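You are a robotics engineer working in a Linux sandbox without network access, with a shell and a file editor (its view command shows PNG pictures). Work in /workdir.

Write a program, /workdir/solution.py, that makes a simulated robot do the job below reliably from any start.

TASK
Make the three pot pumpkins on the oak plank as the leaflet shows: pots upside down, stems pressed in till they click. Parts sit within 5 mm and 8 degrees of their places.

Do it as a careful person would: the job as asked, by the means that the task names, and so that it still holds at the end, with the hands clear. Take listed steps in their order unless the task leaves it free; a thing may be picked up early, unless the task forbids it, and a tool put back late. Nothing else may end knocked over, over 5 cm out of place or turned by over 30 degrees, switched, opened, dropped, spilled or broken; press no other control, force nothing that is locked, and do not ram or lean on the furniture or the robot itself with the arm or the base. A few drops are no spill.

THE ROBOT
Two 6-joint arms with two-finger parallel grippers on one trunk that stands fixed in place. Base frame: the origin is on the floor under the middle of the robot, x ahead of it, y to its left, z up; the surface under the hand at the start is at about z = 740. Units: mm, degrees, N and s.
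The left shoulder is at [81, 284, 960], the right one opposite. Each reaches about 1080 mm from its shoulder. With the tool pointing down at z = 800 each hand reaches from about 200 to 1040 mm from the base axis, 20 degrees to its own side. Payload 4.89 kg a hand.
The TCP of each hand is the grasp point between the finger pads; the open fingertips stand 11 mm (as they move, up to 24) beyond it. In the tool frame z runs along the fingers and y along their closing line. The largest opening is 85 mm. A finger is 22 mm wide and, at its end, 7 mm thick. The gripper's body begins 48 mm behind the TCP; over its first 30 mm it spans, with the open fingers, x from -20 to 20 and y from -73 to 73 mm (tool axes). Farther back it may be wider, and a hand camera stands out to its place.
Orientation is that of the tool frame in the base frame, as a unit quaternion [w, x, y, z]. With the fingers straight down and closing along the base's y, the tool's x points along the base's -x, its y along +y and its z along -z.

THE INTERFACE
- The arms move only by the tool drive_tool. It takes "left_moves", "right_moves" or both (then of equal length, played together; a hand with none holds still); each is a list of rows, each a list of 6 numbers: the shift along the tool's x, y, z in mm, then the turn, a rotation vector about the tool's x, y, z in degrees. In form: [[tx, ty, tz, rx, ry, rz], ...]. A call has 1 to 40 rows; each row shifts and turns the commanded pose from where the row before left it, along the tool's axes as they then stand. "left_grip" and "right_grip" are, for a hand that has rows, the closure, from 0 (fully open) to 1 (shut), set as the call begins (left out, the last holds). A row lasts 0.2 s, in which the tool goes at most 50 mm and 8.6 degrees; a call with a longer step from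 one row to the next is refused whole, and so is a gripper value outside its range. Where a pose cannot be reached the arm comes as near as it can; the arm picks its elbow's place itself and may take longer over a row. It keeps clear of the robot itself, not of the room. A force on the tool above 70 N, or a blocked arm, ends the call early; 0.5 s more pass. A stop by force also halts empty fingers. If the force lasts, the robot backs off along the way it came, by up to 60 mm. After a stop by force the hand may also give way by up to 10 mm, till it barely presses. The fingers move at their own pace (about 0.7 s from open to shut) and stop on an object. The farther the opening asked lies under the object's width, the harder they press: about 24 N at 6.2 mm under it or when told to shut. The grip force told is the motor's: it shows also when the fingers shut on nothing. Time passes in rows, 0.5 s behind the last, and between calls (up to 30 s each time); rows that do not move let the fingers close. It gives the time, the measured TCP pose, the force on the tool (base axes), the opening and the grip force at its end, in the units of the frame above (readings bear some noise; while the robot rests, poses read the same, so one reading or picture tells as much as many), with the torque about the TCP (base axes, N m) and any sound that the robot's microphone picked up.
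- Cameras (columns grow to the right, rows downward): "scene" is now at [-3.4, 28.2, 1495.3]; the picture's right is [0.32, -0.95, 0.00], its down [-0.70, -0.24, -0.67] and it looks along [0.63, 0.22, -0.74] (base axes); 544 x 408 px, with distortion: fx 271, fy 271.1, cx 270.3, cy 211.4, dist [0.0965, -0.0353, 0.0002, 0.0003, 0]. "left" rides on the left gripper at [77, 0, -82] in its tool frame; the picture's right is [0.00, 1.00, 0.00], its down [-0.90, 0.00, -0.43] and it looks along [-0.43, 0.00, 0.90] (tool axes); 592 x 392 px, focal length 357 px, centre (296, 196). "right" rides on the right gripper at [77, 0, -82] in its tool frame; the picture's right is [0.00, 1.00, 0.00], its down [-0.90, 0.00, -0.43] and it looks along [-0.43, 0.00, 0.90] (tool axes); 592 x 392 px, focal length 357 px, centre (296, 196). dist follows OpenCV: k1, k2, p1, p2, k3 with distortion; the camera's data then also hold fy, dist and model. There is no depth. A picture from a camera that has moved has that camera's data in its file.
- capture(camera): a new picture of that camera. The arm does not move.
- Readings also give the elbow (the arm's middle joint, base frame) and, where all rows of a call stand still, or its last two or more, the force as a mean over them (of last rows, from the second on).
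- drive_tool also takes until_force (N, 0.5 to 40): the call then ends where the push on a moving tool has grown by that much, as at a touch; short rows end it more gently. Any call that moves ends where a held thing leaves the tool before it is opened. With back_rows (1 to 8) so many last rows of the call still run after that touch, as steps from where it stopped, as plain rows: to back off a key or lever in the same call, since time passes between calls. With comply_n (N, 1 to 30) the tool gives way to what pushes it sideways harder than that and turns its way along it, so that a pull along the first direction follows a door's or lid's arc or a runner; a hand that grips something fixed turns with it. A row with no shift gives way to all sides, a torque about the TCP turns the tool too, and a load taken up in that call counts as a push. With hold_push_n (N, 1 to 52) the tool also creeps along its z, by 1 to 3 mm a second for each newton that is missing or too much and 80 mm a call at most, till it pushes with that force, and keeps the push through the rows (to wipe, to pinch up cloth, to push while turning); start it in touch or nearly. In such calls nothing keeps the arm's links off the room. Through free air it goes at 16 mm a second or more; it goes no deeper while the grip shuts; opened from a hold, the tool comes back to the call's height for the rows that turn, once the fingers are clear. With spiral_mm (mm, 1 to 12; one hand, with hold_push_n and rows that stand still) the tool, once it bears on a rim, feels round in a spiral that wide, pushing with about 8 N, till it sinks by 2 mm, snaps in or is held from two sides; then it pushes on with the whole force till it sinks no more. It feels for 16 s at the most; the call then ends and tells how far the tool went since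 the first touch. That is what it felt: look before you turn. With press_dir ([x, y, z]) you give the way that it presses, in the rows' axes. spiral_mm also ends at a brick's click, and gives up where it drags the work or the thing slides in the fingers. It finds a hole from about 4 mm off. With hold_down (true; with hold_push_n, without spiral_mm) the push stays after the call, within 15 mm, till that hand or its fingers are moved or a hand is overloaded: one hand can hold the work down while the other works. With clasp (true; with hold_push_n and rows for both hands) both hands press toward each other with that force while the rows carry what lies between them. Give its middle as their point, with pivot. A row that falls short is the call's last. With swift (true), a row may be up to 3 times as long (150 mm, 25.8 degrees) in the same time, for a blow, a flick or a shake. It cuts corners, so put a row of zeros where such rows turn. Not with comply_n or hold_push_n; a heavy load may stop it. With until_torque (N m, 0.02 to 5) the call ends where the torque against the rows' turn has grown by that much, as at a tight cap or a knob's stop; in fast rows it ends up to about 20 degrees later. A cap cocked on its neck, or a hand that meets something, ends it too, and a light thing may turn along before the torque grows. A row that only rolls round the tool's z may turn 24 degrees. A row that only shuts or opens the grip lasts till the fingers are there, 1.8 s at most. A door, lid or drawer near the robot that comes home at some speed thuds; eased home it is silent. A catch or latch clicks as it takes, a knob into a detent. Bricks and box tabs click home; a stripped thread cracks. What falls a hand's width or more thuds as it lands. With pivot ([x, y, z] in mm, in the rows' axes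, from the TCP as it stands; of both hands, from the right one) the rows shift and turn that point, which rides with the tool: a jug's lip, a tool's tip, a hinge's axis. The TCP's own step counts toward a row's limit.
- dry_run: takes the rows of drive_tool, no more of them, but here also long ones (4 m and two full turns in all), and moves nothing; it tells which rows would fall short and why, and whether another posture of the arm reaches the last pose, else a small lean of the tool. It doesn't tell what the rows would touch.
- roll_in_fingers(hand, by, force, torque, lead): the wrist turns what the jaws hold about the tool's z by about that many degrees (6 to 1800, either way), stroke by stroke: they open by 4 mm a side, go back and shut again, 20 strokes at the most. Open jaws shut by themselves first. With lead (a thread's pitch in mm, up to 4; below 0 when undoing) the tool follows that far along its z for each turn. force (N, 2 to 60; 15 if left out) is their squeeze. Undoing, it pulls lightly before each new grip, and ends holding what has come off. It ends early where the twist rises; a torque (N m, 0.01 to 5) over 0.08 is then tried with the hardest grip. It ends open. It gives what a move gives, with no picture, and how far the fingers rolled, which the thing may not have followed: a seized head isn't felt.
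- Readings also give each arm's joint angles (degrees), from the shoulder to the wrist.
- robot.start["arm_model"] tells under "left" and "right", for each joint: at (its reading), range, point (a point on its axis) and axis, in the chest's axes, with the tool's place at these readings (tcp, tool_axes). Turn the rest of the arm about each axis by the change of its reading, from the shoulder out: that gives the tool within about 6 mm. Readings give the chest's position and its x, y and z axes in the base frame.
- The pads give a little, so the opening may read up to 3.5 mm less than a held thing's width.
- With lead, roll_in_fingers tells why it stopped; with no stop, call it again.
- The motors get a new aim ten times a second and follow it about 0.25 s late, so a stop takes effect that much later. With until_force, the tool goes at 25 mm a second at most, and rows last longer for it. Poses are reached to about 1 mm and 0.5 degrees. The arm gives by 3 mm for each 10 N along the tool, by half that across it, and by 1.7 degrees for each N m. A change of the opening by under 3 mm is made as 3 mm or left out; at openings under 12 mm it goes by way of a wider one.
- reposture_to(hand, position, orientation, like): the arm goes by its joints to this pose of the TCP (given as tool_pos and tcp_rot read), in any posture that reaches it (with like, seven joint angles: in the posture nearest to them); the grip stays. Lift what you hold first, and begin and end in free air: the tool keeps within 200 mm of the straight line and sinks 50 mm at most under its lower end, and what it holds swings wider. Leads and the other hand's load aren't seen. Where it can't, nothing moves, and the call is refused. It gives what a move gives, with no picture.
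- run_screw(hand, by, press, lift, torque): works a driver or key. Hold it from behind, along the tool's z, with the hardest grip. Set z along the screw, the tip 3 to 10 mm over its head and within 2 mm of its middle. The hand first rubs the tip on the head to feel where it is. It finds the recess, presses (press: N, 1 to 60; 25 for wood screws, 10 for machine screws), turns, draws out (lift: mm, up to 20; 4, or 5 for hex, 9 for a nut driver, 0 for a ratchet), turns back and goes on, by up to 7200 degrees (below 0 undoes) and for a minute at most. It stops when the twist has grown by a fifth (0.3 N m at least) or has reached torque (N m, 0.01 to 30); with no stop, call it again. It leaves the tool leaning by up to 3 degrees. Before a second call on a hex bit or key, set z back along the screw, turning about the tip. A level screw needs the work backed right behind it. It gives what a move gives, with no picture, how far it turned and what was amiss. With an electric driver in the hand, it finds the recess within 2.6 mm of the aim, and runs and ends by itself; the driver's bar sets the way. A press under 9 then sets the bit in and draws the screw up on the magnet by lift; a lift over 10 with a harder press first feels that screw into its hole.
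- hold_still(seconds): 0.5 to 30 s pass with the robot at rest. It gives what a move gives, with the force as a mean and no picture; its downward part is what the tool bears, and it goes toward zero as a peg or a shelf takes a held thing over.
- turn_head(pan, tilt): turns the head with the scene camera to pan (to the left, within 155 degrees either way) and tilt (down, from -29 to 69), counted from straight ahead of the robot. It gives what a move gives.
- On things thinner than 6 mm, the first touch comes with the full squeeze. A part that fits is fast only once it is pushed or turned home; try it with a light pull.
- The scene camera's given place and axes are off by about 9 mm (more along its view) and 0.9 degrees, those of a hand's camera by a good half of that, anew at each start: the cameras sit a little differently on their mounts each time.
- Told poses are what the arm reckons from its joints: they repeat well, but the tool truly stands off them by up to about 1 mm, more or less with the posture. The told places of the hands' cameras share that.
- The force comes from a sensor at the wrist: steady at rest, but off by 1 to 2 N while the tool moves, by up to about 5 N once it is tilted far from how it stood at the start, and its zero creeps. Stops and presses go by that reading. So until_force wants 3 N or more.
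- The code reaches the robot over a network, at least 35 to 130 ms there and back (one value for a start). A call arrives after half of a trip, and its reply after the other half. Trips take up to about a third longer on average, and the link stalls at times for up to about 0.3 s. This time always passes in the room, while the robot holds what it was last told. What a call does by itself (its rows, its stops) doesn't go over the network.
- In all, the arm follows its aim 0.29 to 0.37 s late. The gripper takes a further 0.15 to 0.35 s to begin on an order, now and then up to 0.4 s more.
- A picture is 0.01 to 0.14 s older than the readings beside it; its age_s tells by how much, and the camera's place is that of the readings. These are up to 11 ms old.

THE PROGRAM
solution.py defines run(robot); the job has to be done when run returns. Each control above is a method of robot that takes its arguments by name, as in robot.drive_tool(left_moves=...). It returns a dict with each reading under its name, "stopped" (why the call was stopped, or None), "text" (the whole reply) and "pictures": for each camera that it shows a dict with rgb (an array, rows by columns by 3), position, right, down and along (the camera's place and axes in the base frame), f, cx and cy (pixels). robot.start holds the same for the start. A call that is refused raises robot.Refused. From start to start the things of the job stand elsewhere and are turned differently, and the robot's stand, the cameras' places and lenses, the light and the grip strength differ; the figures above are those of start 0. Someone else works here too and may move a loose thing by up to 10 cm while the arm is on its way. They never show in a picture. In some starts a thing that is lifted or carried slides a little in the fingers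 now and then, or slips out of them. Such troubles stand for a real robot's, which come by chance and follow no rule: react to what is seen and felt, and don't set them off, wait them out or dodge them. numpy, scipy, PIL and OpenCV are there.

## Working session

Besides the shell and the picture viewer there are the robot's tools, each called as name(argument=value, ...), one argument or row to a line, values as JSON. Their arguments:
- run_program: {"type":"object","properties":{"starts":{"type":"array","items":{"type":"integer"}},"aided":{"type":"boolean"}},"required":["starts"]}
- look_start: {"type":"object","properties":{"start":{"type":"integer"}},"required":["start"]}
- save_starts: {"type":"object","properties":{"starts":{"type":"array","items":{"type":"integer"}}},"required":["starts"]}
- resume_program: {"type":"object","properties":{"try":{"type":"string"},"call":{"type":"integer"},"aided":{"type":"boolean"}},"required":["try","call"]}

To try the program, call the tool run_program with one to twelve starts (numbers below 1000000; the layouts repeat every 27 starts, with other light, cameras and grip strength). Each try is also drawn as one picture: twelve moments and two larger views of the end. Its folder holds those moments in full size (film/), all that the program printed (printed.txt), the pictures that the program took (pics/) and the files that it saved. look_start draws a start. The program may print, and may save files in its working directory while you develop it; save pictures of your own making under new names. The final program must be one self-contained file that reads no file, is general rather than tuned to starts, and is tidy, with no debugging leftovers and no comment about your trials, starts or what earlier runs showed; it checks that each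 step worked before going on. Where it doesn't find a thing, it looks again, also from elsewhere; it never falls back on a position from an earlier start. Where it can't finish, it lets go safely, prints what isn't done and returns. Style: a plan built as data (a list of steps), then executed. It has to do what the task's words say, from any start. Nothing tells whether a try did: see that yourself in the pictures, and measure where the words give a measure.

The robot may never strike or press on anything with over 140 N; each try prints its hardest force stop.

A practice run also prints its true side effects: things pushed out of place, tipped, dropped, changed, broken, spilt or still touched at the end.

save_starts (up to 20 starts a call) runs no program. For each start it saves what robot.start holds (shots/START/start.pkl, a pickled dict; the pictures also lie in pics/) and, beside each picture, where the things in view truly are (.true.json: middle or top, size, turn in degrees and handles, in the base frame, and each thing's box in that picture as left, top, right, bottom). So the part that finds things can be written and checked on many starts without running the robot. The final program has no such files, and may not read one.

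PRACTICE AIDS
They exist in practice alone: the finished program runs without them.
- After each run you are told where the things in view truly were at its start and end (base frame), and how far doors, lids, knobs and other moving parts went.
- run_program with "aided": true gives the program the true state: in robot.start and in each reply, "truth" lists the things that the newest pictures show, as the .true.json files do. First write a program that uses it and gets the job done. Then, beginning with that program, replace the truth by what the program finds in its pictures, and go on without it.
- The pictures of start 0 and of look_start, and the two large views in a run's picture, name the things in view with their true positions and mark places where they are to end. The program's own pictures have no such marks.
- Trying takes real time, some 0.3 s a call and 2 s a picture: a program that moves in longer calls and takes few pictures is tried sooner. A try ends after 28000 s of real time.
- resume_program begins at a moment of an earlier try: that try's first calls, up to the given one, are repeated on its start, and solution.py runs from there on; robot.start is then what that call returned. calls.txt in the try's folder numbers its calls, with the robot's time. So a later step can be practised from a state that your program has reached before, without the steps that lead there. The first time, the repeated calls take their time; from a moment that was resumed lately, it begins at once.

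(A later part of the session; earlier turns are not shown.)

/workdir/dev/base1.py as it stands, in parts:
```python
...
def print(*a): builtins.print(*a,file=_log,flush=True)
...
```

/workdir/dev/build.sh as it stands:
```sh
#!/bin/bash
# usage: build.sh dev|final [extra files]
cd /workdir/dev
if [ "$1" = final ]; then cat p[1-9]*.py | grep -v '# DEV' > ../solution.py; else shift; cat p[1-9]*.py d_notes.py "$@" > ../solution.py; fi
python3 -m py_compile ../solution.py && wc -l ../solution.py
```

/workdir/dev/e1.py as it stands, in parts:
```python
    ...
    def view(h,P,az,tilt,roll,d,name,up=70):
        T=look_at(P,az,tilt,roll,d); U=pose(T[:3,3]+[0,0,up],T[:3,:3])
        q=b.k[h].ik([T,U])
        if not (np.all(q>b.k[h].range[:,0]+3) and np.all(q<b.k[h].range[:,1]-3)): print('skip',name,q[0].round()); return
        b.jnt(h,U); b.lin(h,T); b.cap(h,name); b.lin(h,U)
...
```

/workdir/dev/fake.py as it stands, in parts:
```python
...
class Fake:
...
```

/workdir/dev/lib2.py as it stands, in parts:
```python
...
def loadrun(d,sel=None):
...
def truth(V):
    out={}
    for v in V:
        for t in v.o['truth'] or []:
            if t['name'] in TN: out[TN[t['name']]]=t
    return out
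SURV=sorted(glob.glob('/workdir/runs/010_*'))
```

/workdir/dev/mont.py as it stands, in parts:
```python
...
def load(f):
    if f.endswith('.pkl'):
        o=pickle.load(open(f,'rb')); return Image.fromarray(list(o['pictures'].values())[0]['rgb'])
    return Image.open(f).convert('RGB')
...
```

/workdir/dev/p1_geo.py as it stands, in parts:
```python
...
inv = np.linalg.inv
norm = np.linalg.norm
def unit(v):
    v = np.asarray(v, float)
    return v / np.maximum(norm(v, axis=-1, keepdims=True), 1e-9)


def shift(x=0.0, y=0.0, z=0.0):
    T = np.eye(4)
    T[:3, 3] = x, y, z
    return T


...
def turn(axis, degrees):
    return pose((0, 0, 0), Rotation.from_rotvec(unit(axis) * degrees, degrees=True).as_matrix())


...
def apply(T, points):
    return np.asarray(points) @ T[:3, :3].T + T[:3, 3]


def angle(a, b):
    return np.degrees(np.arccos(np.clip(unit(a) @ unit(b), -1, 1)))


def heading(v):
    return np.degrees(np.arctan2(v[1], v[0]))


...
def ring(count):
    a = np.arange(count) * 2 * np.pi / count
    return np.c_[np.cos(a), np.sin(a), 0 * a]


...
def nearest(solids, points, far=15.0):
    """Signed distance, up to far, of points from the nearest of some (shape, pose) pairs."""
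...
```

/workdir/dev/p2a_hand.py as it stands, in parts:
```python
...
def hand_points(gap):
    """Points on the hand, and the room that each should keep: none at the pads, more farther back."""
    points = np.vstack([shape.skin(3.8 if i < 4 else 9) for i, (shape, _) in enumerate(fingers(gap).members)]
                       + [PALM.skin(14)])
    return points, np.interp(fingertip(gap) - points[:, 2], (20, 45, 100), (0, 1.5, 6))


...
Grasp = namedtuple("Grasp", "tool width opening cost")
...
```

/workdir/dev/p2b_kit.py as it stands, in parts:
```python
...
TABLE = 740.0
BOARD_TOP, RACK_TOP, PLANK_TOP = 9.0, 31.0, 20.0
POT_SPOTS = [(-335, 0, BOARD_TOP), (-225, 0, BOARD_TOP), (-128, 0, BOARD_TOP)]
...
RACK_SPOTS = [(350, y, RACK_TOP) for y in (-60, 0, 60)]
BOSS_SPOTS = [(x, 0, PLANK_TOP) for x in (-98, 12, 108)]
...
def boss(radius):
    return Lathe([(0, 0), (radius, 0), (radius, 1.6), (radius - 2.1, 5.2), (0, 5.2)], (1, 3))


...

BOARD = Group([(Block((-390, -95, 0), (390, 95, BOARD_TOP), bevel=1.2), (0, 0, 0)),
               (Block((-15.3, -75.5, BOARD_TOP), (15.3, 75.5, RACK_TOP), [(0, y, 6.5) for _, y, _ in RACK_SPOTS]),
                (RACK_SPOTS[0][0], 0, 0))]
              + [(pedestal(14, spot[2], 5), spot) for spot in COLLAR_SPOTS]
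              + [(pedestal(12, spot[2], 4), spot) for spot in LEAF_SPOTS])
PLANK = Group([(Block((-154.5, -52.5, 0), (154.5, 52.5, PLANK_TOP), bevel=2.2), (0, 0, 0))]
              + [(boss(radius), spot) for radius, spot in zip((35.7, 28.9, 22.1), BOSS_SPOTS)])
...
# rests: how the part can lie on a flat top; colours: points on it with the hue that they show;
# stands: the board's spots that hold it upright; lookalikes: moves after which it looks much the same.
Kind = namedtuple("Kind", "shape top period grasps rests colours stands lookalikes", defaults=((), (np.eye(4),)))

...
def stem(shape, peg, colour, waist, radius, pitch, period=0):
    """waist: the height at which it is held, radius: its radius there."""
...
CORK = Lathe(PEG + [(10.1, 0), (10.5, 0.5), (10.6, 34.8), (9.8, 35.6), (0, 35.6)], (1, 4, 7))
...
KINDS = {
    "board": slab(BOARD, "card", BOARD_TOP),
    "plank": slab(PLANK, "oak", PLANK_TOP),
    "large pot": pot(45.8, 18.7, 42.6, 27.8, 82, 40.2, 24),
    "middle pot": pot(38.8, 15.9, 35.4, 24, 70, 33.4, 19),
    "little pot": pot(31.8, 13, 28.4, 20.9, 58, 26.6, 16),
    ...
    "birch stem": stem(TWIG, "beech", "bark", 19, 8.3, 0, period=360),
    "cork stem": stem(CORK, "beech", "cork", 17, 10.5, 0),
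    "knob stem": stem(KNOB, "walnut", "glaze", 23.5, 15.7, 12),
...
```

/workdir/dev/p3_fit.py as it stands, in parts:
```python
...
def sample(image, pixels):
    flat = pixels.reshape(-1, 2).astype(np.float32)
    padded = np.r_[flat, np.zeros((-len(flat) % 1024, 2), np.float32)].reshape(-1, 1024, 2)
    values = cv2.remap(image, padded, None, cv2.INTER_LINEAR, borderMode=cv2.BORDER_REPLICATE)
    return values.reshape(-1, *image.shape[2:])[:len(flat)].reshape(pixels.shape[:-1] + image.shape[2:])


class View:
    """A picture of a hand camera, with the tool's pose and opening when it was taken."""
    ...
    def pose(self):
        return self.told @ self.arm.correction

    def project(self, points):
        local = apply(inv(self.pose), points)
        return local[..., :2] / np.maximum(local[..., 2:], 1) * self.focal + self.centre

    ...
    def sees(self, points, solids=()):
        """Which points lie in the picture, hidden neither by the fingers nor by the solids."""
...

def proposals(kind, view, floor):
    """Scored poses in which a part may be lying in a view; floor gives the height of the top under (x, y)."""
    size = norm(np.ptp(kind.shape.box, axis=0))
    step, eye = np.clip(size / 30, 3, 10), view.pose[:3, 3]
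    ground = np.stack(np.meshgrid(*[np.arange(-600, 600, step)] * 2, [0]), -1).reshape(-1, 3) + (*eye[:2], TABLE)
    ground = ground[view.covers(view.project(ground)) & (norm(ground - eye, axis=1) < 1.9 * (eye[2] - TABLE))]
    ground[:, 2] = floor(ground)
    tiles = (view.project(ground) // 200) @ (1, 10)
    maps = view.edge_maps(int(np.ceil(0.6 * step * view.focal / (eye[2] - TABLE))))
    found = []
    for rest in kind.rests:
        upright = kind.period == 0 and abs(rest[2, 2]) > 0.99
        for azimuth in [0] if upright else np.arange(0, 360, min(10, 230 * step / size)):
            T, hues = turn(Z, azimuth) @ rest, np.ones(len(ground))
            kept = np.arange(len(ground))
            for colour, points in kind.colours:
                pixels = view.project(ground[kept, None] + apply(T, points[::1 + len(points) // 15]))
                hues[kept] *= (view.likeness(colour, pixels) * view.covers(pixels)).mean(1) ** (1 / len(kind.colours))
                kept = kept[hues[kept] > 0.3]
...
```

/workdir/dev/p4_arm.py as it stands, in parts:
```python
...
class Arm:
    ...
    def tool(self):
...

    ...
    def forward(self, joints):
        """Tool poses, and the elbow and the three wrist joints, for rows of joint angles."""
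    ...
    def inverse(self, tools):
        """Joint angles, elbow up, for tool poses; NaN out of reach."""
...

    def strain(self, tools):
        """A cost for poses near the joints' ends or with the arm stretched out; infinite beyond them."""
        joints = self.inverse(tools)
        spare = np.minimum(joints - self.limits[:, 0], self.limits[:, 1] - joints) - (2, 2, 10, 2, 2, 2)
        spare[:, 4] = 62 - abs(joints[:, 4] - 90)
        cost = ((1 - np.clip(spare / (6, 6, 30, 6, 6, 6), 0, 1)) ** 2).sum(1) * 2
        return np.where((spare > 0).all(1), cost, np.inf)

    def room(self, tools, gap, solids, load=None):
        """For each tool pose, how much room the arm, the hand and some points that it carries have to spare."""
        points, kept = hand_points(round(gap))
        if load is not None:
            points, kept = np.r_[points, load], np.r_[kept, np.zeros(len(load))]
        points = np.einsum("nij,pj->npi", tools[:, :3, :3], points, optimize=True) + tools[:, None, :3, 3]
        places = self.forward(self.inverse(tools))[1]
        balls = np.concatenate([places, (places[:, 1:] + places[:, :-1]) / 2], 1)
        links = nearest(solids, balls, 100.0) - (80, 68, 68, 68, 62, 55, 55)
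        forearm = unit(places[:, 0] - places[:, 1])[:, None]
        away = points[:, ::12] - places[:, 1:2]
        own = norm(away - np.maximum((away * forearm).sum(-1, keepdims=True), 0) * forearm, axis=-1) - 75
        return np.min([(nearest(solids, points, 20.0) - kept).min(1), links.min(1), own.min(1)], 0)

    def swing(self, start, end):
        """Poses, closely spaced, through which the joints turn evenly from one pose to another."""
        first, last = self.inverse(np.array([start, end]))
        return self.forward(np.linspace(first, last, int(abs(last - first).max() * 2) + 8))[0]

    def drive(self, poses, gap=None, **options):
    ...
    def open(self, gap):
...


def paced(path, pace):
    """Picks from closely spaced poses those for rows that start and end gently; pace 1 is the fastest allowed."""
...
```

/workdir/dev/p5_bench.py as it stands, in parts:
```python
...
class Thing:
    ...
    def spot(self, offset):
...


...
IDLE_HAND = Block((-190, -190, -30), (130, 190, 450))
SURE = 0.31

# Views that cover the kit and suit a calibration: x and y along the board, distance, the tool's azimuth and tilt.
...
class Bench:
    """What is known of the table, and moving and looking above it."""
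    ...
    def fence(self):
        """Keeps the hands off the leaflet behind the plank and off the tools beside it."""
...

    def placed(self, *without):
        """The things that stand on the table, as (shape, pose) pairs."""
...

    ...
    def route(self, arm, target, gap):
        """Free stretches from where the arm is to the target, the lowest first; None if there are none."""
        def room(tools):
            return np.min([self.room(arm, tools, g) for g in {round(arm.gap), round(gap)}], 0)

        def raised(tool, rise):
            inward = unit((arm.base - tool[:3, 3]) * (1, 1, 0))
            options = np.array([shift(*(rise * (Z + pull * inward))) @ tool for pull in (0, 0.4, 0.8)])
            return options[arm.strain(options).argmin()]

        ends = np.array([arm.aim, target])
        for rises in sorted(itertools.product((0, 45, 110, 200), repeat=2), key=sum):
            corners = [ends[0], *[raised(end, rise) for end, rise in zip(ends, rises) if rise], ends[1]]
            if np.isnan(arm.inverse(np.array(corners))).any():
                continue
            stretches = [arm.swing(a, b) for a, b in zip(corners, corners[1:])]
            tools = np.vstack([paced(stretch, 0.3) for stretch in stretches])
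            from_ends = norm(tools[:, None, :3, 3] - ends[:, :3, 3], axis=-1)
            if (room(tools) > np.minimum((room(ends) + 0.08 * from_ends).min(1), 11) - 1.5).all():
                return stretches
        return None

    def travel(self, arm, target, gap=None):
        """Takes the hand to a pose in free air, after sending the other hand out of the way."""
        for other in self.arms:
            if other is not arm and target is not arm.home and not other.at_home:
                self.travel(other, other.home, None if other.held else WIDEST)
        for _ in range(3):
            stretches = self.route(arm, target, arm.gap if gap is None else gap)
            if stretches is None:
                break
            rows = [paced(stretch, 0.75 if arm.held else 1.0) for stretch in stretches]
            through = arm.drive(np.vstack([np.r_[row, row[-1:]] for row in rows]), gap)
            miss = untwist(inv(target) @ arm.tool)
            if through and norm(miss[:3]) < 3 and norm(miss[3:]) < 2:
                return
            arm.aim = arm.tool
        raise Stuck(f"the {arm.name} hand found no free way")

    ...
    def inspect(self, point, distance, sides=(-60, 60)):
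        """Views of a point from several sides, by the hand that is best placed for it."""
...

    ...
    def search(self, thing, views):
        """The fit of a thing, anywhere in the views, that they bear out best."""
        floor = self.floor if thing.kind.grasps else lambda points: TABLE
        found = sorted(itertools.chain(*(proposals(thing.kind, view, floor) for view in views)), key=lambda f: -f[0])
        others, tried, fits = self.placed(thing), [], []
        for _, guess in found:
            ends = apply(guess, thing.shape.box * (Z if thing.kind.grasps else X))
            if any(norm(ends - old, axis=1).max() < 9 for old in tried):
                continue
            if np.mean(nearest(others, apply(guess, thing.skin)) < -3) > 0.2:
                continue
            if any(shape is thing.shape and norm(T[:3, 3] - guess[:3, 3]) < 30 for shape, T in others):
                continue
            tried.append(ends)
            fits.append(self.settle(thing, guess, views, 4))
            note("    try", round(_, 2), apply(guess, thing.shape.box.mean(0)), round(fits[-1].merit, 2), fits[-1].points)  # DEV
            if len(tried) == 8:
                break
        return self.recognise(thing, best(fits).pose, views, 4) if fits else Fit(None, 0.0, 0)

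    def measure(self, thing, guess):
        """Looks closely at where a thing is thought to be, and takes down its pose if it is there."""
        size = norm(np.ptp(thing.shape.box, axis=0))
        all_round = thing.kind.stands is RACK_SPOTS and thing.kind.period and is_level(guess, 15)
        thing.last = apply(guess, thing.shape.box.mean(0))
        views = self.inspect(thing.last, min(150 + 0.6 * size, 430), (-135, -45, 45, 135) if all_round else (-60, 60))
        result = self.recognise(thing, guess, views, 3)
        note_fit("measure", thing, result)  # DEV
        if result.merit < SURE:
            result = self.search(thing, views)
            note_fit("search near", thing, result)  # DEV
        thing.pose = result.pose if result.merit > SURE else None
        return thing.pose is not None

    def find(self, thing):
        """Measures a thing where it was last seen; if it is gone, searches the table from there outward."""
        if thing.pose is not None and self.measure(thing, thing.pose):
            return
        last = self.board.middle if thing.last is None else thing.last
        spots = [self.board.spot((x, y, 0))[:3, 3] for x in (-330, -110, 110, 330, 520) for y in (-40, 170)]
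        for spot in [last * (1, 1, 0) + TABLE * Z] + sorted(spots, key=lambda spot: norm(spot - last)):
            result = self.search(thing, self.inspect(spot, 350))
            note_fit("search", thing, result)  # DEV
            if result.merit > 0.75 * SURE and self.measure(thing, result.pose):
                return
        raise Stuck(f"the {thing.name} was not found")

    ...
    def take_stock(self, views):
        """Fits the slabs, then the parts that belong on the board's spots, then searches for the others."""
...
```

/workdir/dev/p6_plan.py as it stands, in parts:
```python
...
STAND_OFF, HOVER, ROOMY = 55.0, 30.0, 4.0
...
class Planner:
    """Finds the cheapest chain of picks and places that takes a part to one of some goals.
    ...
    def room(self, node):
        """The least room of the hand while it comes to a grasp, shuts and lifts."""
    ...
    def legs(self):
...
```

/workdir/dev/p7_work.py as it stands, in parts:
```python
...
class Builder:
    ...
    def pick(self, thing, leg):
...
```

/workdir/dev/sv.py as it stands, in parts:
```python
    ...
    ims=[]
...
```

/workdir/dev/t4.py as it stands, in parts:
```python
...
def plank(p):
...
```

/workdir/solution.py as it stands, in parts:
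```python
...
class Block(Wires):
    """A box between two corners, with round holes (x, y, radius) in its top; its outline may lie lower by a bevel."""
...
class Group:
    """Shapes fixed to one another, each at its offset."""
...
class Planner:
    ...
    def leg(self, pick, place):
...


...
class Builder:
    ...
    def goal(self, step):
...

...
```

```bash
cd /workdir && for s in 27 34 46 49; do echo == $s; grep -v "^    try\|^  v[0-9]" runs/011_start$s/log.txt | cut -c1-200 | tail -9; grep "mishap\|sits" runs/011_start$s/log.txt; done; tail -3 runs/011_start49/calls.txt
```

```text
== 27
  d63 t=199.7 l n=11 to [738.7 234.3 828.5] err [-0.6  0.1  0.9] F [1.5, -0.8, -1.2] gap 85.2 0.0 {'_grip': 0.0}  
confirm large pot m=0.66 n=169 at [692.5 223.  787.9] tilt 106 yaw -88 ERR [0.5 0.  0.9] true tilt 105 yaw -89.0
  d65 t=200.9 l n=1 to [737.7 234.4 827.2] err [-1.2  0.6  1.1] F [2.1, -1.2, -1.4] gap 85.2 0.0 {'_grip': 0.0}  
  d66 t=201.8 l n=1 to [737.7 234.4 827.2] err [-1.1  0.5  1.1] F [1.9, -1.3, -1.5] gap 85.2 0.0 {'_grip': 0.0}  
  d67 t=205.3 l n=14 to [708.  225.8 784.1] err [-0.8 -0.1  0.4] F [1.9, -0.5, -0.9] gap 85.2 0.1 {'force': 6}  
  d68 t=207.6 l n=1 to [708.  225.8 784.1] err [-0.7 -0.3  0.7] F [2.4, -0.4, -0.7] gap 72.8 41.0 {'_grip': 1.0}  
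  d69 t=209.3 l n=5 to [708.  225.8 814.1] err [-1.2  0.   1. ] F [2.3, -1.4, -3.0] gap 72.8 41.8 {}  
hold large pot m=0.64 n=117 at [691.8 223.6 817.6] tilt 105 yaw -88 ERR [0.8 0.6 0.6] true tilt 105 yaw -89.0 change [ 0.3  0.2  0.9 -0.  -0.   0.1]
plan large pot 25 [(0, 'L', 50, 0.0, 5.4, 36), (7, 'L', 50, 0.5, 5.4, 35), (7, 'L', 26, 1.7, 5.0, 65), (41, 'L', 26, 1.3, 5.0, 40)]
sits? large pot [  62.5 -193.5   37.9] 105.4 0
== 34
confirm little pot m=0.45 n=251 at [775.5 365.8 778.2] tilt 180 yaw -92 ERR [ 0.5 -0.2  0.2] true tilt 180 yaw -92.0
  d175 t=461.8 l n=1 to [802.2 337.1 859.7] err [ 0.3 -0.5  0.8] F [-1.0, -0.7, 0.0] gap 25.7 0.1 {'_grip': 0.7}  
  d176 t=462.7 l n=1 to [802.2 337.1 859.7] err [ 0.3 -0.5  0.9] F [-1.1, -0.4, 0.2] gap 25.7 0.1 {'_grip': 0.7}  
  d177 t=466.2 l n=14 to [795.1 344.7 807.8] err [-0.2 -0.1  0.4] F [-0.8, -0.5, 0.5] gap 25.7 0.0 {'force': 6}  
  d178 t=467.5 l n=1 to [795.1 344.7 807.8] err [-0.3  0.1  0.6] F [-1.3, 0.1, 1.2] gap 9.6 25.1 {'_grip': 1.0}  
  d179 t=469.4 l n=6 to [795.1 344.7 837.8] err [-0.6 -0.1  0.7] F [-0.8, -0.5, -1.2] gap 9.6 24.6 {}  
hold little pot m=0.52 n=174 at [775.8 365.5 808.3] tilt 179 yaw -92 ERR [ 0.8 -0.5  0.3] true tilt 179 yaw -92.0 change [ 0.   0.2  0.1 -0.2  0.1 -0. ]
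plan little pot 60 [(0, 'L', 50, 0.0, 6.6, 12), (226, 'L', 50, 2.3, 3.5, 68), (226, 'L', 26, 2.6, 2.1, 63), (283, 'L', 26, 1.3, 8.6, 40)]
  d181 t=477.8 l n=25 to [ 500.  560. 1120.] err [-0.2 -0.6  1.3] F [-0.5, -0.1, -0.8] gap 9.6 24.7 {}  
mishap the large pot is not where it was
sits? large pot [-239.9 -135.4   71. ] 180.0 0
sits? large pot [  67.  -223.3   37.9] 105.3 0
sits? large pot [-204.4 -169.1   37.8] 105.5 0
sits? large pot [ 0.6 -0.1 -1.8] 0.0 0
sits? middle pot [-231.4 -211.1   30.2] 105.1 0
sits? middle pot [-271.  -190.6   30.2] 105.1 0
sits? middle pot [ 0.4  0.3 -1.9] 0.0 0
== 46
lowered middle pot 1.0
  d117 t=318.0 l n=1 to [758.6 538.9 821.9] err [ 0.2 -0.1 -0. ] F [-4.3, 4.2, -0.1] gap 26.4 0.1 {'_grip': 0.69}  
  d118 t=320.1 l n=7 to [760.8 588.9 844.6] err [-0.   1.1  0.4] F [-4.0, 4.1, -0.4] gap 26.4 0.0 {}  
  d119 t=324.6 l n=18 to [739.4 529.  911.2] err [-0.3  1.1 -0.4] F [0.2, 0.2, -0.8] gap 84.8 0.0 {'_grip': 0.0}  
  d121 t=329.0 l n=17 to [739.4 501.9 911.2] err [-0.5  1.2 -0.6] F [-0.1, -0.7, -0.8] gap 84.8 0.0 {'_grip': 0.0}  
measure middle pot m=0.60 n=347 at [752.4 514.2 781.5] tilt 105 yaw -164 ERR [ 0.4 -0.8  0.5] true tilt 105 yaw -159.0
sits? middle pot [-381.1 -196.3   30.8] 105.0 0
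plan middle pot 16 [(0, 'L', 32, 1.7, 3.0, 55), (143, 'L', 32, 2.2, 6.4, 50)]
  d123 t=333.5 l n=10 to [ 500.  560. 1120.] err [-0.5  1.8 -0.4] F [-0.5, -0.5, -1.0] gap 85.1 0.1 {}  
sits? large pot [-220.3 -236.4   38.3] 105.5 0
sits? large pot [-198.8 -196.8   38.4] 105.5 0
sits? large pot [ 0.4  0.9 -1.2] 0.0 0
sits? middle pot [-381.1 -196.3   30.8] 105.0 0
== 49
lowered little pot 0.5
  d176 t=472.7 l n=1 to [695.2 533.7 809.7] err [ 0.2 -1.5  0. ] F [0.5, 2.6, 0.3] gap 26.0 0.0 {'_grip': 0.7}  
  d177 t=474.8 l n=7 to [692.7 583.6 832.7] err [-0.  -1.2  0.5] F [0.9, 2.0, -0.4] gap 26.0 0.0 {}  
  d178 t=482.7 l n=34 to [696.9 517.4 893.6] err [-0.2 -0.6 -0.2] F [0.8, -0.5, 0.8] gap 85.1 0.0 {'_grip': 0.0}  
  d180 t=487.1 l n=17 to [696.9 500.7 893.6] err [ 0.  -0.9  0.2] F [0.7, -0.3, 0.8] gap 85.1 0.1 {'_grip': 0.0}  
measure little pot m=0.45 n=506 at [701.9 509.6 775.9] tilt 103 yaw -173 ERR [-1.1  0.6 -0.1] true tilt 103 yaw -172.0
sits? little pot [137.4 196.4  22.7] 103.2 0
plan little pot 13 [(0, 'L', 32, 1.1, 4.8, 53), (283, 'L', 32, 2.2, 8.9, 50)]
  d182 t=492.4 l n=10 to [ 500.  560. 1120.] err [-0.4 -1.5 -0.5] F [1.1, -0.3, 0.5] gap 85.1 0.1 {}  
sits? large pot [ 30.4 228.5  38.2] 105.8 0
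sits? large pot [322.8 197.4  38.4] 105.9 0
sits? large pot [-0.   1.2 -1.1] 0.0 0
sits? middle pot [224.6 218.7  30.5] 105.2 0
sits? middle pot [219.8 192.5  30.7] 105.1 0
sits? middle pot [-0.2  1.  -1.6] 0.0 0
sits? little pot [137.4 196.4  22.7] 103.2 0
180 487.1 s drive_tool
181 487.2 s capture
182 492.4 s drive_tool
```

```bash
cd /workdir && cat >> dev/lib2.py <<'E'
def restore(d,n=-1):
    f=sorted(glob.glob(d+'/v*.pkl'))[n]; o=pickle.load(open(f,'rb')); st=int(d.split('start')[1])
    class R: start=pickle.load(open(f'shots/{st%27}/start.pkl','rb'))
    b=Bench(R)
    for k,T in o['poses'].items(): b.things[k].pose=T
    b.fence()
    for a in b.arms: a.aim=a.home
    arm=b.arms[o['arm']=='right']; arm.correction=o['correction']; arm.reading=dict(arm.reading); arm.reading[arm.name+'_finger_gap']=o['gap']
    v=View(o['picture'],arm); v.o=o; arm.aim=v.tool
    q=Rotation.from_matrix(v.tool[:3,:3]).as_quat(); arm.reading[arm.name+'_tool_pos']=v.tool[:3,3]; arm.reading[arm.name+'_tcp_rot']=[q[3],*q[:3]]
    if o['held']: arm.held=b.things[o['held']]; arm.grip=o['grip']; arm.grasp=Grasp(inv(arm.grip),o['gap']+1,min(o['gap']+17,85),0)
    return b,arm,v
E
python3 - <<'E'
p='/workdir/dev/p2b_kit.py'; s=open(p).read()
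s=s.replace('9.0, 31.0, 20.0','9.0, 31.0, 18.0').replace('PLANK_TOP), bevel=2.2)','PLANK_TOP), bevel=0.2)')
s=s.replace('[(0, 0), (radius, 0), (radius, 1.6), (radius - 2.1, 5.2), (0, 5.2)]','[(0, 0), (radius, 0), (radius, 3.6), (radius - 2.1, 7.2), (0, 7.2)]')
open(p,'w').write(s)
E
cat > dev/t12.py <<'E'
exec(open('dev/lib2.py').read())
for st,k,i in ((27,'large pot',0),(34,'little pot',2),(46,'middle pot',1),(49,'little pot',2)):
    b,arm,v=restore(f'runs/011_start{st}'); th=b.things[k]
    L=Planner(b,th,[(b.plank.spot(BOSS_SPOTS[i]),0)]).legs()[0]
    target=shift(z=HOVER)@L.place if arm.held else L.pick@shift(z=-STAND_OFF)
    print(arm.inverse(np.array([arm.aim,target])), b.room(arm,np.array([arm.aim,target]),arm.gap))
    sw=paced(arm.swing(shift(z=110)@arm.aim,shift(z=110)@target),.5)
    print(sw[::4,:3,3].round().T); print(b.room(arm,sw[::4],arm.gap))
    print(b.route(arm,target,arm.gap) is not None)
E
OMP_NUM_THREADS=1 python3 dev/t12.py
```

```text
plan large pot 18 [(0, 'L', 50, 0.0, 5.5, 36), (7, 'L', 50, 0.5, 5.5, 35), (7, 'L', 26, 1.7, 5.0, 65), (41, 'L', 26, 1.3, 5.0, 40)]
[[  1.49  53.08  58.93  77.85  79.76   8.09]
 [-38.9   35.74  95.56 110.33  60.81  44.94]] [ 9. 14.]
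[[709. 718. 715. 703. 681. 654.]
 [235. 310. 384. 455. 522. 576.]
 [925. 924. 923. 923. 923. 923.]]
[14. 14. 14. 14. 14. 14.]
True
plan little pot 91 [(0, 'L', 50, 0.0, 6.9, 12), (226, 'L', 50, 2.5, 3.1, 68), (226, 'L', 26, 2.6, 2.1, 63), (283, 'L', 26, 1.3, 8.1, 40)]
[[  -1.73   46.43   68.33  107.42   98.66 -138.32]
 [  18.58   64.72   47.01   65.61  147.66   10.42]] [14.   6.5]
[[794. 783. 773. 766. 761. 758. 759. 762. 768.]
 [344. 337. 331. 324. 315. 305. 293. 278. 259.]
 [947. 939. 933. 930. 930. 932. 935. 940. 944.]]
[14.   14.   14.   14.   14.   14.    6.31  0.91 -0.26]
False
plan middle pot 8 [(0, 'L', 32, 1.2, 5.8, 55), (143, 'L', 32, 2.2, 6.4, 50)]
[[-17.06  29.87  87.99 121.61  93.35  42.78]
 [  2.33  50.29  82.17 122.34 144.1  -82.33]] [14.    5.98]
[[ 739.  738.  738.  738.  738.  739.  741.  743.  746.  749.]
 [ 503.  501.  498.  496.  493.  488.  483.  477.  470.  460.]
 [1018. 1001.  985.  971.  958.  948.  939.  932.  926.  922.]]
[14.   14.   14.   14.   14.   14.   14.   14.    4.12  6.62]
False
plan little pot 12 [(0, 'L', 32, 1.1, 4.2, 53), (283, 'L', 32, 2.2, 8.3, 50)]
[[-17.93  25.94  97.14 126.88  93.34  42.07]
 [  2.8   44.78  94.88 134.8  142.68 -85.39]] [14.   12.58]
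[[ 696.  696.  695.  695.  695.  695.  696.  698.  699.  701.]
 [ 500.  497.  494.  491.  487.  483.  477.  471.  463.  454.]
 [1002.  986.  972.  959.  949.  940.  932.  927.  922.  919.]]
[14.   14.   14.   14.   14.   14.   14.   14.    7.4  11.18]
False
```

```bash
cd /workdir && python3 - <<'E'
p='/workdir/dev/p4_arm.py'; s=open(p).read()
i=s.index('    def strain(self, tools):'); j=s.index('    def swing(self')
s=s[:i]+'''    def strain(self, tools):
        """A cost for poses near the joints' ends, stretched out or with the camera at the forearm; infinite beyond."""
        joints = self.inverse(tools)
        places = self.forward(joints)[1]
        forearm, away = unit(places[:, 0] - places[:, 1]), tools[:, :3] @ (84, 0, -94, 1) - places[:, 1]
        apart = norm(away - np.maximum((away * forearm).sum(1, keepdims=True), 0) * forearm, axis=1)
        spare = np.minimum(joints - self.limits[:, 0], self.limits[:, 1] - joints) - (2, 2, 10, 2, 2, 2)
        spare[:, 4] = 62 - abs(joints[:, 4] - 90)
        spare = np.c_[spare, apart - 90]
        cost = ((1 - np.clip(spare / (6, 6, 30, 6, 6, 6, 30), 0, 1)) ** 2).sum(1) * 2
        return np.where((spare > 0).all(1), cost, np.inf)

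    def room(self, tools, gap, solids, load=None):
        """For each tool pose, how much room the arm, the hand and some points that it carries have to spare."""
        points, kept = hand_points(round(gap))
        if load is not None:
            points, kept = np.r_[points, load], np.r_[kept, np.zeros(len(load))]
        points = points @ tools[:, :3, :3].transpose(0, 2, 1) + tools[:, None, :3, 3]
        places = self.forward(self.inverse(tools))[1]
        balls = np.concatenate([places, (places[:, 1:] + places[:, :-1]) / 2], 1)
        links = nearest(solids, balls, 100.0) - (80, 68, 68, 68, 62, 55, 55)
        return np.minimum((nearest(solids, points, 20.0) - kept).min(1), links.min(1))

'''+s[j:]
s=s.replace('''    def swing(self, start, end):
        """Poses, closely spaced, through which the joints turn evenly from one pose to another."""
        first, last = self.inverse(np.array([start, end]))
        return self.forward(np.linspace(first, last, int(abs(last - first).max() * 2) + 8))[0]
''','''    def swing(self, start, end, level):
        """Close poses through which the joints turn evenly from one pose to another; level keeps the TCP from dipping."""
        first, last = self.inverse(np.array([start, end]))
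        tools = self.forward(np.linspace(first, last, int(abs(last - first).max() * 2) + 8))[0]
        if level:
            tools[:, 2, 3] = np.linspace(start[2, 3], end[2, 3], len(tools))
        return tools
''')
open(p,'w').write(s)
p='/workdir/dev/p5_bench.py'; s=open(p).read()
i=s.index('        ends = np.array([arm.aim, target])'); j=s.index('    def travel(self')
s=s[:i]+'''        ends = np.array([arm.aim, target])
        at_ends, cheapest = room(ends), (np.inf, None)
        for *rises, level in sorted(itertools.product(RISES, RISES, (True, False)), key=lambda way: way[0] + way[1]):
            if sum(rises) / 60 >= cheapest[0]:
                break
            corners = [ends[0], *[raised(end, rise) for end, rise in zip(ends, rises) if rise], ends[1]]
            if np.isnan(arm.inverse(np.array(corners))).any():
                continue
            stretches = [arm.swing(a, b, level) for a, b in zip(corners, corners[1:])]
            tools = np.vstack([paced(stretch, 0.3) for stretch in stretches])
            from_ends = norm(tools[:, None, :3, 3] - ends[:, :3, 3], axis=-1)
            if np.isinf(arm.strain(tools[from_ends[:, 0] > 25])).any():
                continue
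            wanted, rooms = np.minimum((at_ends + 0.08 * from_ends).min(1), 11) - 1.5, room(tools)
            if (rooms > np.minimum(wanted - 2, 3)).all():
                cost = sum(rises) / 60 + max((wanted - rooms).max(), 0)
                cheapest = min(cheapest, (cost, stretches), key=lambda way: way[0])
        return cheapest[1]

'''+s[j:]
s=s.replace('SURE = 0.31\n','RISES = (0, 45, 110, 200)\nSURE = 0.31\n')
open(p,'w').write(s)
E
cat > dev/t8.py <<'E'
# stock-taking on saved surveys; saves the poses for the ideal harness
exec(open('dev/lib2.py').read())
import sys
LOG=[]
def note(*a): LOG.append(a)
def note_fit(what,th,r,c=None):
    t=tr.get(th.name)
    if t and ('stem' in th.name or not th.kind.grasps): print('  ',th.name,round(r.merit,2),(apply(r.pose,th.shape.box.mean(0))-t['centre']).round(1),round(angle(r.pose[:3,2],Z)-t['tilt']),round(heading(r.pose[:3,0])),t['yaw'])
Bench.find=lambda s,t: print('   NOT FOUND',t.name)
for d in SURV[int(sys.argv[1])::2]:
    st=int(d.split('start')[1])
    class R: start=pickle.load(open(f'shots/{st%27}/start.pkl','rb'))
    V,A=loadrun(d); tr=truth(V); b=Bench(R); t=time.time(); print(d)
    for n in ('board','plank'): b.things[n].pose=shift(*tr[n]['centre'][:2],TABLE)@turn(Z,tr[n]['yaw']+180*(st%2))@shift(14,5)
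    b.take_stock(V[1:]); print('  ',round(time.time()-t),'s')
    pickle.dump({k:t.pose for k,t in b.things.items()},open(f'dev/lay{st%27}.pkl','wb'))
E
(OMP_NUM_THREADS=1 python3 dev/t8.py 0 > /tmp/o0 & OMP_NUM_THREADS=1 python3 dev/t8.py 1 > /tmp/o1; wait); cat /tmp/o0 /tmp/o1 | paste - - - - - - - | sed 's/  */ /g; s/runs.010_start//; s/ stem//g'
```

```text
/workdir/27	 board 0.56 [ 0.3 -0.3 -0.1] 0 -90 -90.0	 plank 0.51 [-0.1 0.2 0.1] 0 -90 -90.0	 birch 0.44 [-0.4 -1.9 1.6] -6 84 60.0	 cork 0.65 [-0.5 -0.3 -0.5] 0 -64 -157.0	 knob 0.6 [-0.2 0.2 0.1] 0 70 -84.0	 52 s
/workdir/32	 board 0.5 [ 0.4 0.3 -0.4] 0 -90 -90.0	 plank 0.55 [-0.6 -1.5 0.4] 0 -90 -90.0	 birch 0.43 [ 1.3 -0.2 0.9] -2 98 71.0	 cork 0.61 [ 0.2 0. -0.3] -1 76 -17.0	 knob 0.55 [1.3 0.5 0.1] -1 70 157.0	 58 s
/workdir/40	 board 0.57 [-0.3 -0.5 -0.8] 0 -92 -92.0	 plank 0.57 [ 0.3 -0.8 -0.5] 0 -91 -91.0	 birch 0.43 [-0.1 -1.9 -0.3] -1 77 77.0	 cork 0.61 [-0.1 -0.7 -1.4] 1 73 -25.0	 knob 0.56 [-0.2 0.2 -1.1] -1 12 -81.0	 67 s
/workdir/46	 board 0.56 [0.6 0.8 0.2] 0 -89 -89.0	 plank 0.53 [-0.2 -1.1 0.7] 0 -90 -90.0	 birch 0.45 [-2.2 0.7 0.4] 0 -14 -14.0	 cork 0.7 [-0.6 0.5 -0. ] 0 -39 -128.0	 knob 0.65 [ 0.3 -0.1 1. ] -1 -102 -27.0	 54 s
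/workdir/49	 board 0.58 [-0.5 0.3 -0.1] 0 -90 -90.0	 plank 0.55 [-0.9 0.4 -0. ] 0 88 88.0	 birch 0.38 [-0.8 0.6 0.7] -1 -7 -9.0	 cork 0.66 [ 0.1 -0.3 0.2] -1 -18 62.0	 knob 0.67 [0.6 0.2 0.5] 0 -92 -2.0	 52 s
/workdir/52	 board 0.53 [ 0.1 -0.5 -0.4] 0 -90 -90.0	 plank 0.55 [-0.3 -0.3 -0.1] 0 -90 -90.0	 birch 0.5 [ 0.5 0.6 -1.1] 1 -55 -54.0	 cork 0.63 [ 0.2 -0.8 -0.7] 0 -28 -128.0	 knob 0.49 [ 1. -0.6 -0.6] -1 128 -109.0	 50 s
/workdir/31	 board 0.58 [ 0.4 -0.7 -0.5] 0 -91 -91.0	 plank 0.58 [ 0.4 -0.2 -0.2] 0 -90 -90.0	 birch 0.48 [-0.3 -1.3 -1.1] 0 92 92.0	 cork 0.68 [-0.5 0.1 -0.7] 0 -10 80.0	 knob 0.55 [ 0.1 -0.5 -0.1] 0 120 -107.0	 50 s
/workdir/34	 board 0.55 [-0.5 0.4 -0.9] 0 -92 -92.0	 plank 0.5 [-0.6 -0.8 -0.4] 0 -90 -90.0	 birch 0.37 [-0.8 -1. 0.5] 2 86 87.0	 cork 0.59 [-0.5 0.1 0.5] 0 107 12.0	 knob 0.62 [-0.6 0.2 0.3] -1 -121 -19.0	 59 s
/workdir/43	 board 0.61 [-0.4 -0.7 0.1] 0 -92 -92.0	 plank 0.6 [-0.5 0.3 -0.9] 0 -90 -90.0	 birch 0.42 [-0.4 -1.8 -1.2] 2 104 104.0	 cork 0.0 [-48.9 283.9 -1. ] 13 -168 -132.0	 knob 0.51 [-1. 0.2 0.8] -1 -171 22.0	 NOT FOUND cork
 57 s	/workdir/48	 board 0.56 [-0.2 -0.1 0.3] 0 -90 -90.0	 plank 0.58 [-0.3 0.3 0.1] 0 -91 -91.0	 birch 0.48 [ 0.1 -2.1 -0.4] 0 113 113.0	 cork 0.57 [ 0.7 -0.8 -0.4] 0 -168 -76.0	 knob 0.58 [ 0. -0.8 0.4] -1 -124 50.0
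 54 s	/workdir/50	 board 0.56 [ 0.2 -1. -0.7] 0 -91 -90.0	 plank 0.6 [ 0. -0.6 -1.2] 0 -90 -90.0	 birch 0.51 [ 0. -2.7 0.1] 0 92 91.0	 cork 0.61 [-1. -1.5 -0.4] 0 173 -93.0	 knob 0.64 [-0.2 -1.2 0.1] 0 -21 57.0
 61 s	/workdir/53	 board 0.55 [-0. 0.8 0.5] 0 -90 -90.0	 plank 0.56 [ 0.1 -0.1 1.1] 0 -90 -90.0	 birch 0.42 [ 0.1 1.3 -0.8] 1 -131 -119.0	 cork 0.6 [-0.7 0.9 -0.6] -1 -1 88.0	 knob 0.59 [0. 1. 0.3] -1 29 -131.0
 52 s						
```

```bash
cd /workdir && cat > dev/t13.py <<'E'
exec(open('dev/lib2.py').read())
d='runs/010_start43'
class R: start=pickle.load(open(f'shots/16/start.pkl','rb'))
V,A=loadrun(d); tr=truth(V); b=Bench(R)
for k,T in pickle.load(open('dev/lay16.pkl','rb')).items(): b.things[k].pose=T
b.things['knob stem'].pose=None
print(tr['cork stem']); r=b.search(b.things['cork stem'],V[-8:]); print(r)
E
OMP_NUM_THREADS=1 python3 dev/t13.py; python3 dev/sv.py runs/010_start43 3 0.7 9 11 12 13 15 16
```

```text
{'name': 'cork stem', 'centre': [612.0, -358.0, 751.0], 'size': [22.0, 21.0, 54.0], 'yaw': -132.0, 'tilt': 90, 'foot_top_z': [740.0, 761.0]}
    try 0.69 [ 565.79 -161.36  759.6 ] 0.32 488
    try 0.69 [567.08 -81.63 759.6 ] 0.31 536
    try 0.69 [564.08 -75.63 759.6 ] 0.45 271
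    try 0.69 [564.08 -75.63 759.6 ] 0.39 391
    try 0.69 [564.08 -81.63 759.6 ] 0.38 475
    try 0.69 [ 565.79 -158.36  759.6 ] 0.29 574
    try 0.69 [567.87   7.58 759.6 ] 0.35 212
    try 0.69 [567.87  10.58 759.6 ] 0.39 213
Fit(pose=array([[ -0.22,  -0.1 ,   0.97, 554.83],
       [ -0.05,   0.99,   0.09, -74.81],
       [ -0.97,  -0.03,  -0.23, 751.96],
       [  0.  ,   0.  ,   0.  ,   1.  ]]), merit=0.0, points=206)
```

View /workdir/pics/a.png

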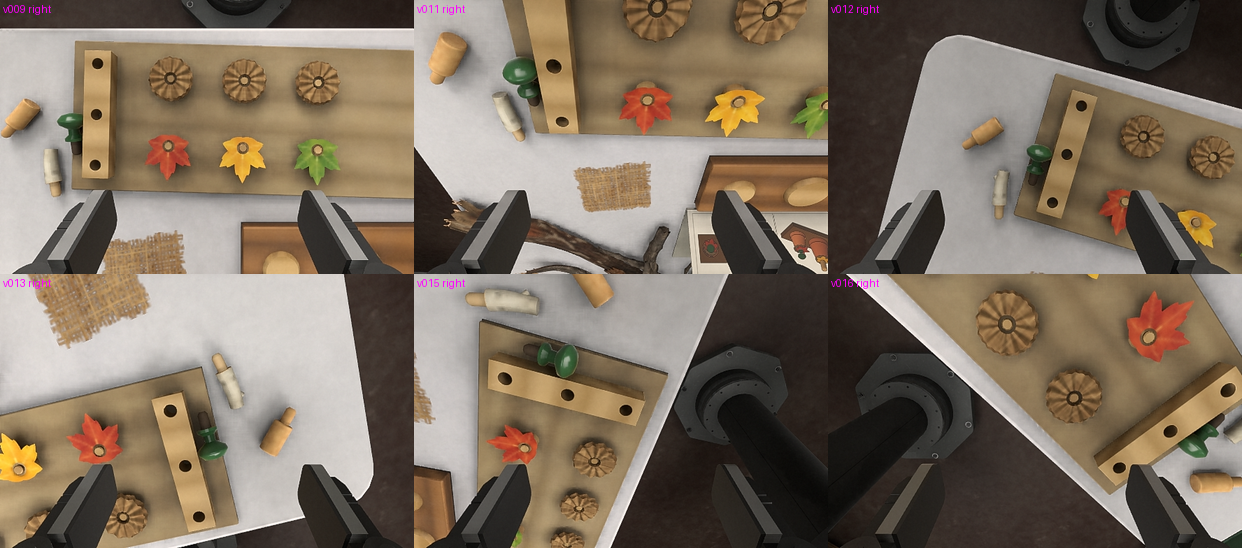

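```bash
cd /workdir && cat > dev/t14.py <<'E'
exec(open('dev/lib2.py').read())
import collections
acc=collections.defaultdict(list)
for d in SURV:
    st=int(d.split('start')[1]); V,A=loadrun(d); P=pickle.load(open(f'dev/lay{st%27}.pkl','rb'))
    for v in V[1:]:
        L=np.log(v.channels[...,0]+30); rough=cv2.blur(abs(cv2.Laplacian(L,cv2.CV_32F)),(7,7))
        for k,T in P.items():
            if T is None: continue
            for c,p in KINDS[k].colours:
                p=apply(T,p); s=v.sees(p); acc[c,k[-6:] if 'stem' in k else ''].append(sample(rough,v.project(p))[s])
        for t in v.o['truth']:
            if t['name']=='burlap square':
                p=t['centre']+30*ring(12); acc['square',''].append(sample(rough,v.project(p))[v.sees(p)])
for k,a in acc.items(): print(k,np.percentile(np.hstack(a),[5,25,50,75,95]).round(3)*100)
E
OMP_NUM_THREADS=1 python3 dev/t14.py
```

```text
('card', '') [0.3 0.5 0.6 0.8 1.6]
('oak', '') [0.4 0.6 0.8 1.1 3.1]
('clay', '') [ 0.8  1.5  2.8  5.1 10.5]
('burlap', '') [1.6 2.6 3.8 5.3 7.6]
('green', '') [0.9 1.3 1.7 2.4 4.4]
('yellow', '') [0.5 0.7 0.9 1.2 2.3]
('red', '') [0.9 1.3 1.7 2.4 4.4]
('beech', 'h stem') [0.7 1.1 1.5 2.2 4.2]
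('bark', 'h stem') [0.6 1.  1.4 2.1 6. ]
('beech', 'k stem') [0.7 1.1 1.5 2.5 4.2]
('cork', 'k stem') [0.5 0.7 1.  2.2 6.1]
('walnut', 'b stem') [ 1.   1.6  2.3  4.1 11.8]
('glaze', 'b stem') [0.8 1.6 3.1 5.3 9.7]
('square', '') [1.5 2.1 2.7 3.5 4.7]
```

```bash
cd /workdir && python3 - <<'E'
p='/workdir/dev/p3_fit.py'; s=open(p).read()
s=s.replace('''def proposals(kind, view, floor):
    """Scored poses in which a part may be lying in a view; floor gives the height of the top under (x, y)."""''','''def proposals(kind, view, floor, known):
    """Scored poses in which a part may be lying in a view.

    floor gives the height of the top under points; known holds the skins of things whose edges are explained.
    """''')
s=s.replace('''    found = []
    for rest in kind.rests:''','''    explained = np.zeros(maps.shape[1:], np.uint8)
    for skin in known:
        cv2.fillConvexPoly(explained, cv2.convexHull(np.int32(np.clip(view.project(skin), -2000, 2000))), 1)
    maps[:, explained > 0] *= 0.3
    found = []
    for rest in kind.rests:''')
open(p,'w').write(s)
p='/workdir/dev/p5_bench.py'; s=open(p).read()
s=s.replace('''        found = sorted(itertools.chain(*(proposals(thing.kind, view, floor) for view in views)), key=lambda f: -f[0])
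        others, tried, fits = self.placed(thing), [], []
''','''        others, tried, fits = self.placed(thing), [], []
        known = [apply(T, (RACK if shape is BOARD else shape).skin(10)) for shape, T in others if shape is not PLANK]
        found = sorted((pair for view in views for pair in proposals(thing.kind, view, floor, known)), key=lambda f: -f[0])
''')
s=s.replace('''        if result.merit < SURE:
            result = self.search(thing, views)''','''        if result.merit < thing.kind.sure:
            result = self.search(thing, views)''')
s=s.replace("thing.pose = result.pose if result.merit > SURE else None","thing.pose = result.pose if result.merit > thing.kind.sure else None")
s=s.replace("if result.merit > 0.75 * SURE and","if result.merit > 0.75 * thing.kind.sure and")
s=s.replace('SURE = 0.31\n','')
open(p,'w').write(s)
p='/workdir/dev/p2b_kit.py'; s=open(p).read()
s=s.replace('''BOARD = Group([(Block((-390, -95, 0), (390, 95, BOARD_TOP), bevel=1.2), (0, 0, 0)),
               (Block((-15.3, -75.5, BOARD_TOP), (15.3, 75.5, RACK_TOP), [(0, y, 6.5) for _, y, _ in RACK_SPOTS]),
                (RACK_SPOTS[0][0], 0, 0))]''','''RACK = Block((334.7, -75.5, BOARD_TOP), (365.3, 75.5, RACK_TOP), [(x, y, 6.5) for x, y, _ in RACK_SPOTS])
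BOARD = Group([(Block((-390, -95, 0), (390, 95, BOARD_TOP), bevel=1.2), (0, 0, 0)), (RACK, (0, 0, 0))]''')
s=s.replace('''lookalikes: moves after which it looks much the same.
Kind = namedtuple("Kind", "shape top period grasps rests colours stands lookalikes", defaults=((), (np.eye(4),)))''','''lookalikes: moves after which it looks much the same;
# sure: the merit of a fit above which nothing else is taken for it.
SURE = 0.31
Kind = namedtuple("Kind", "shape top period grasps rests colours stands lookalikes sure",
                  defaults=((), (np.eye(4),), SURE))''')
s=s.replace('stem(CORK, "beech", "cork", 17, 10.5, 0),','stem(CORK, "beech", "cork", 17, 10.5, 0)._replace(sure=0.45),')
open(p,'w').write(s)
E
OMP_NUM_THREADS=1 python3 dev/t13.py | head -12; sed -i 's/SURV\[int(sys.argv\[1\])::2\]/[d for d in SURV if d[-2:] in sys.argv[1:]]/' dev/t8.py; OMP_NUM_THREADS=1 python3 dev/t8.py 43
cat > dev/ideal.py <<'E'
# whole job with ideal perception on a kinematic robot
import sys,os,pickle,json,time,glob
import numpy as np
sys.path.insert(0,'/workdir/dev'); from fake import Fake
def main(n):
    os.makedirs(f'/tmp/id{n}',exist_ok=True); os.chdir(f'/tmp/id{n}')
    G={'__name__':'sol'}; exec(compile(open('/workdir/solution.py').read(),'/workdir/solution.py','exec'),G)
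    B,U=G['Bench'],G['Builder']; P=pickle.load(open(f'/workdir/dev/lay{n}.pkl','rb')); rob=Fake(n,G); st={}
    def survey(s):
        for k,T in P.items(): s.things[k].pose=T
        s.fence()
    def find(s,t):
        size=np.linalg.norm(np.ptp(t.shape.box,axis=0)); ar=t.kind.stands is G['RACK_SPOTS'] and t.kind.period and G['is_level'](t.pose,15)
        if not s.inspect(t.middle,min(150+.6*size,430),(-135,-45,45,135) if ar else (-60,60)): print('NO VIEW',t.name)
        if t.kind.stands and 'stem' not in t.name and t.pose[2,3]>800: t.pose=t.pose.copy(); t.pose[2,3]=st['goal'][2,3]
    B.survey=survey; B.find=find; B.capture=lambda s,a:True; U.confirm=lambda *a:True; U.check_hold=lambda *a:0
    pick=U.pick
    def pk(s,t,leg): st['w']=leg.grasp.width; st.setdefault('legs',[]).append(t.name[0]+t.name.split()[1][0]+leg.arm.name[0].upper()); return pick(s,t,leg)
    U.pick=pk; goal=U.goal
    def gl(s,step): st['goal']=goal(s,step); return st['goal']
    U.goal=gl; dt=rob.drive_tool
    def drive(**k):
        o=dt(**k)
        for h in ('left','right'):
            if k.get(h+'_grip')==1: o[h+'_finger_gap']=st['w']-1
        o['text']='click'; return o
    rob.drive_tool=drive; t=time.time(); G['run'](rob); print(n,round(time.time()-t),'s sim',rob.o['clock'],' '.join(st['legs']),flush=True)
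for n in sys.argv[1:]: main(int(n))
E
dev/build.sh dev; ls dev/lay*; (OMP_NUM_THREADS=1 timeout 560 python3 dev/ideal.py 0 4 5 > /tmp/o0 2>&1 & OMP_NUM_THREADS=1 timeout 560 python3 dev/ideal.py 7 13 16 > /tmp/o1 2>&1; wait); cat /tmp/o0 /tmp/o1
```

```text
{'name': 'cork stem', 'centre': [612.0, -358.0, 751.0], 'size': [22.0, 21.0, 54.0], 'yaw': -132.0, 'tilt': 90, 'foot_top_z': [740.0, 761.0]}
    try 0.67 [ 611.22 -360.36  750.6 ] 0.63 896
    try 0.55 [ 827.08 -241.74  750.6 ] 0.3 343
    try 0.55 [ 613.79 -356.36  750.6 ] 0.63 896
    try 0.55 [ 833.08 -241.74  750.6 ] 0.28 309
    try 0.55 [ 803.08 -160.74  750.6 ] 0.24 581
    try 0.54 [792.87  58.58 768.6 ] 0.29 189
    try 0.54 [ 830.08 -175.74  750.6 ] 0.3 304
    try 0.54 [ 824.08 -241.74  750.6 ] 0.26 379
Fit(pose=array([[   0.  ,   -0.66,   -0.75,  617.8 ],
       [  -0.  ,   -0.75,    0.66, -363.8 ],
       [  -1.  ,    0.  ,   -0.  ,  750.77],
/workdir/runs/010_start43
   board 0.61 [-0.4 -0.7  0.1] 0 -92 -92.0
   plank 0.6 [-0.5  0.3 -0.9] 0 -90 -90.0
   birch stem 0.42 [-0.4 -1.8 -1.2] 2 104 104.0
   cork stem 0.63 [-0.5 -0.2 -0.2] 0 -50 -132.0
   knob stem 0.51 [-1.   0.2  0.8] -1 -162 22.0
   58 s
1533 ../solution.py
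dev/lay0.pkl
dev/lay13.pkl
dev/lay16.pkl
dev/lay19.pkl
dev/lay21.pkl
dev/lay22.pkl
dev/lay23.pkl
dev/lay25.pkl
dev/lay26.pkl
dev/lay4.pkl
dev/lay5.pkl
dev/lay7.pkl
0 115 s sim 689.4 lpL lpL lpL mpL mpL lpL lpL fcL scL tcL glL ylL rlL bsR bsL csR ksL
Stopped: the left hand found no free way. Not done: middle pot, little pot, first collar, second collar, third collar, green leaf, yellow leaf, red leaf, birch stem, cork stem, knob stem.
4 12 s sim 163.8 lpL lpL lpL mpL mpL
Stopped: the left hand found no free way. Not done: middle pot, little pot, first collar, second collar, third collar, green leaf, yellow leaf, red leaf, birch stem, cork stem, knob stem.
5 7 s sim 120.8 lpL lpL lpL mpL
Stopped: the left hand found no free way. Not done: middle pot, little pot, first collar, second collar, third collar, green leaf, yellow leaf, red leaf, birch stem, cork stem, knob stem.
7 13 s sim 162.2 lpL lpL lpL mpL mpL
Stopped: no grasp takes the cork stem to its place. Not done: cork stem, knob stem.
13 93 s sim 654.4 lpL lpL lpL mpL mpL lpL lpL fcL scL tcL glL ylL rlL bsR bsL bsL
Stopped: the left hand found no free way. Not done: middle pot, little pot, first collar, second collar, third collar, green leaf, yellow leaf, red leaf, birch stem, cork stem, knob stem.
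16 15 s sim 128.2 lpL lpL lpL mpL
```

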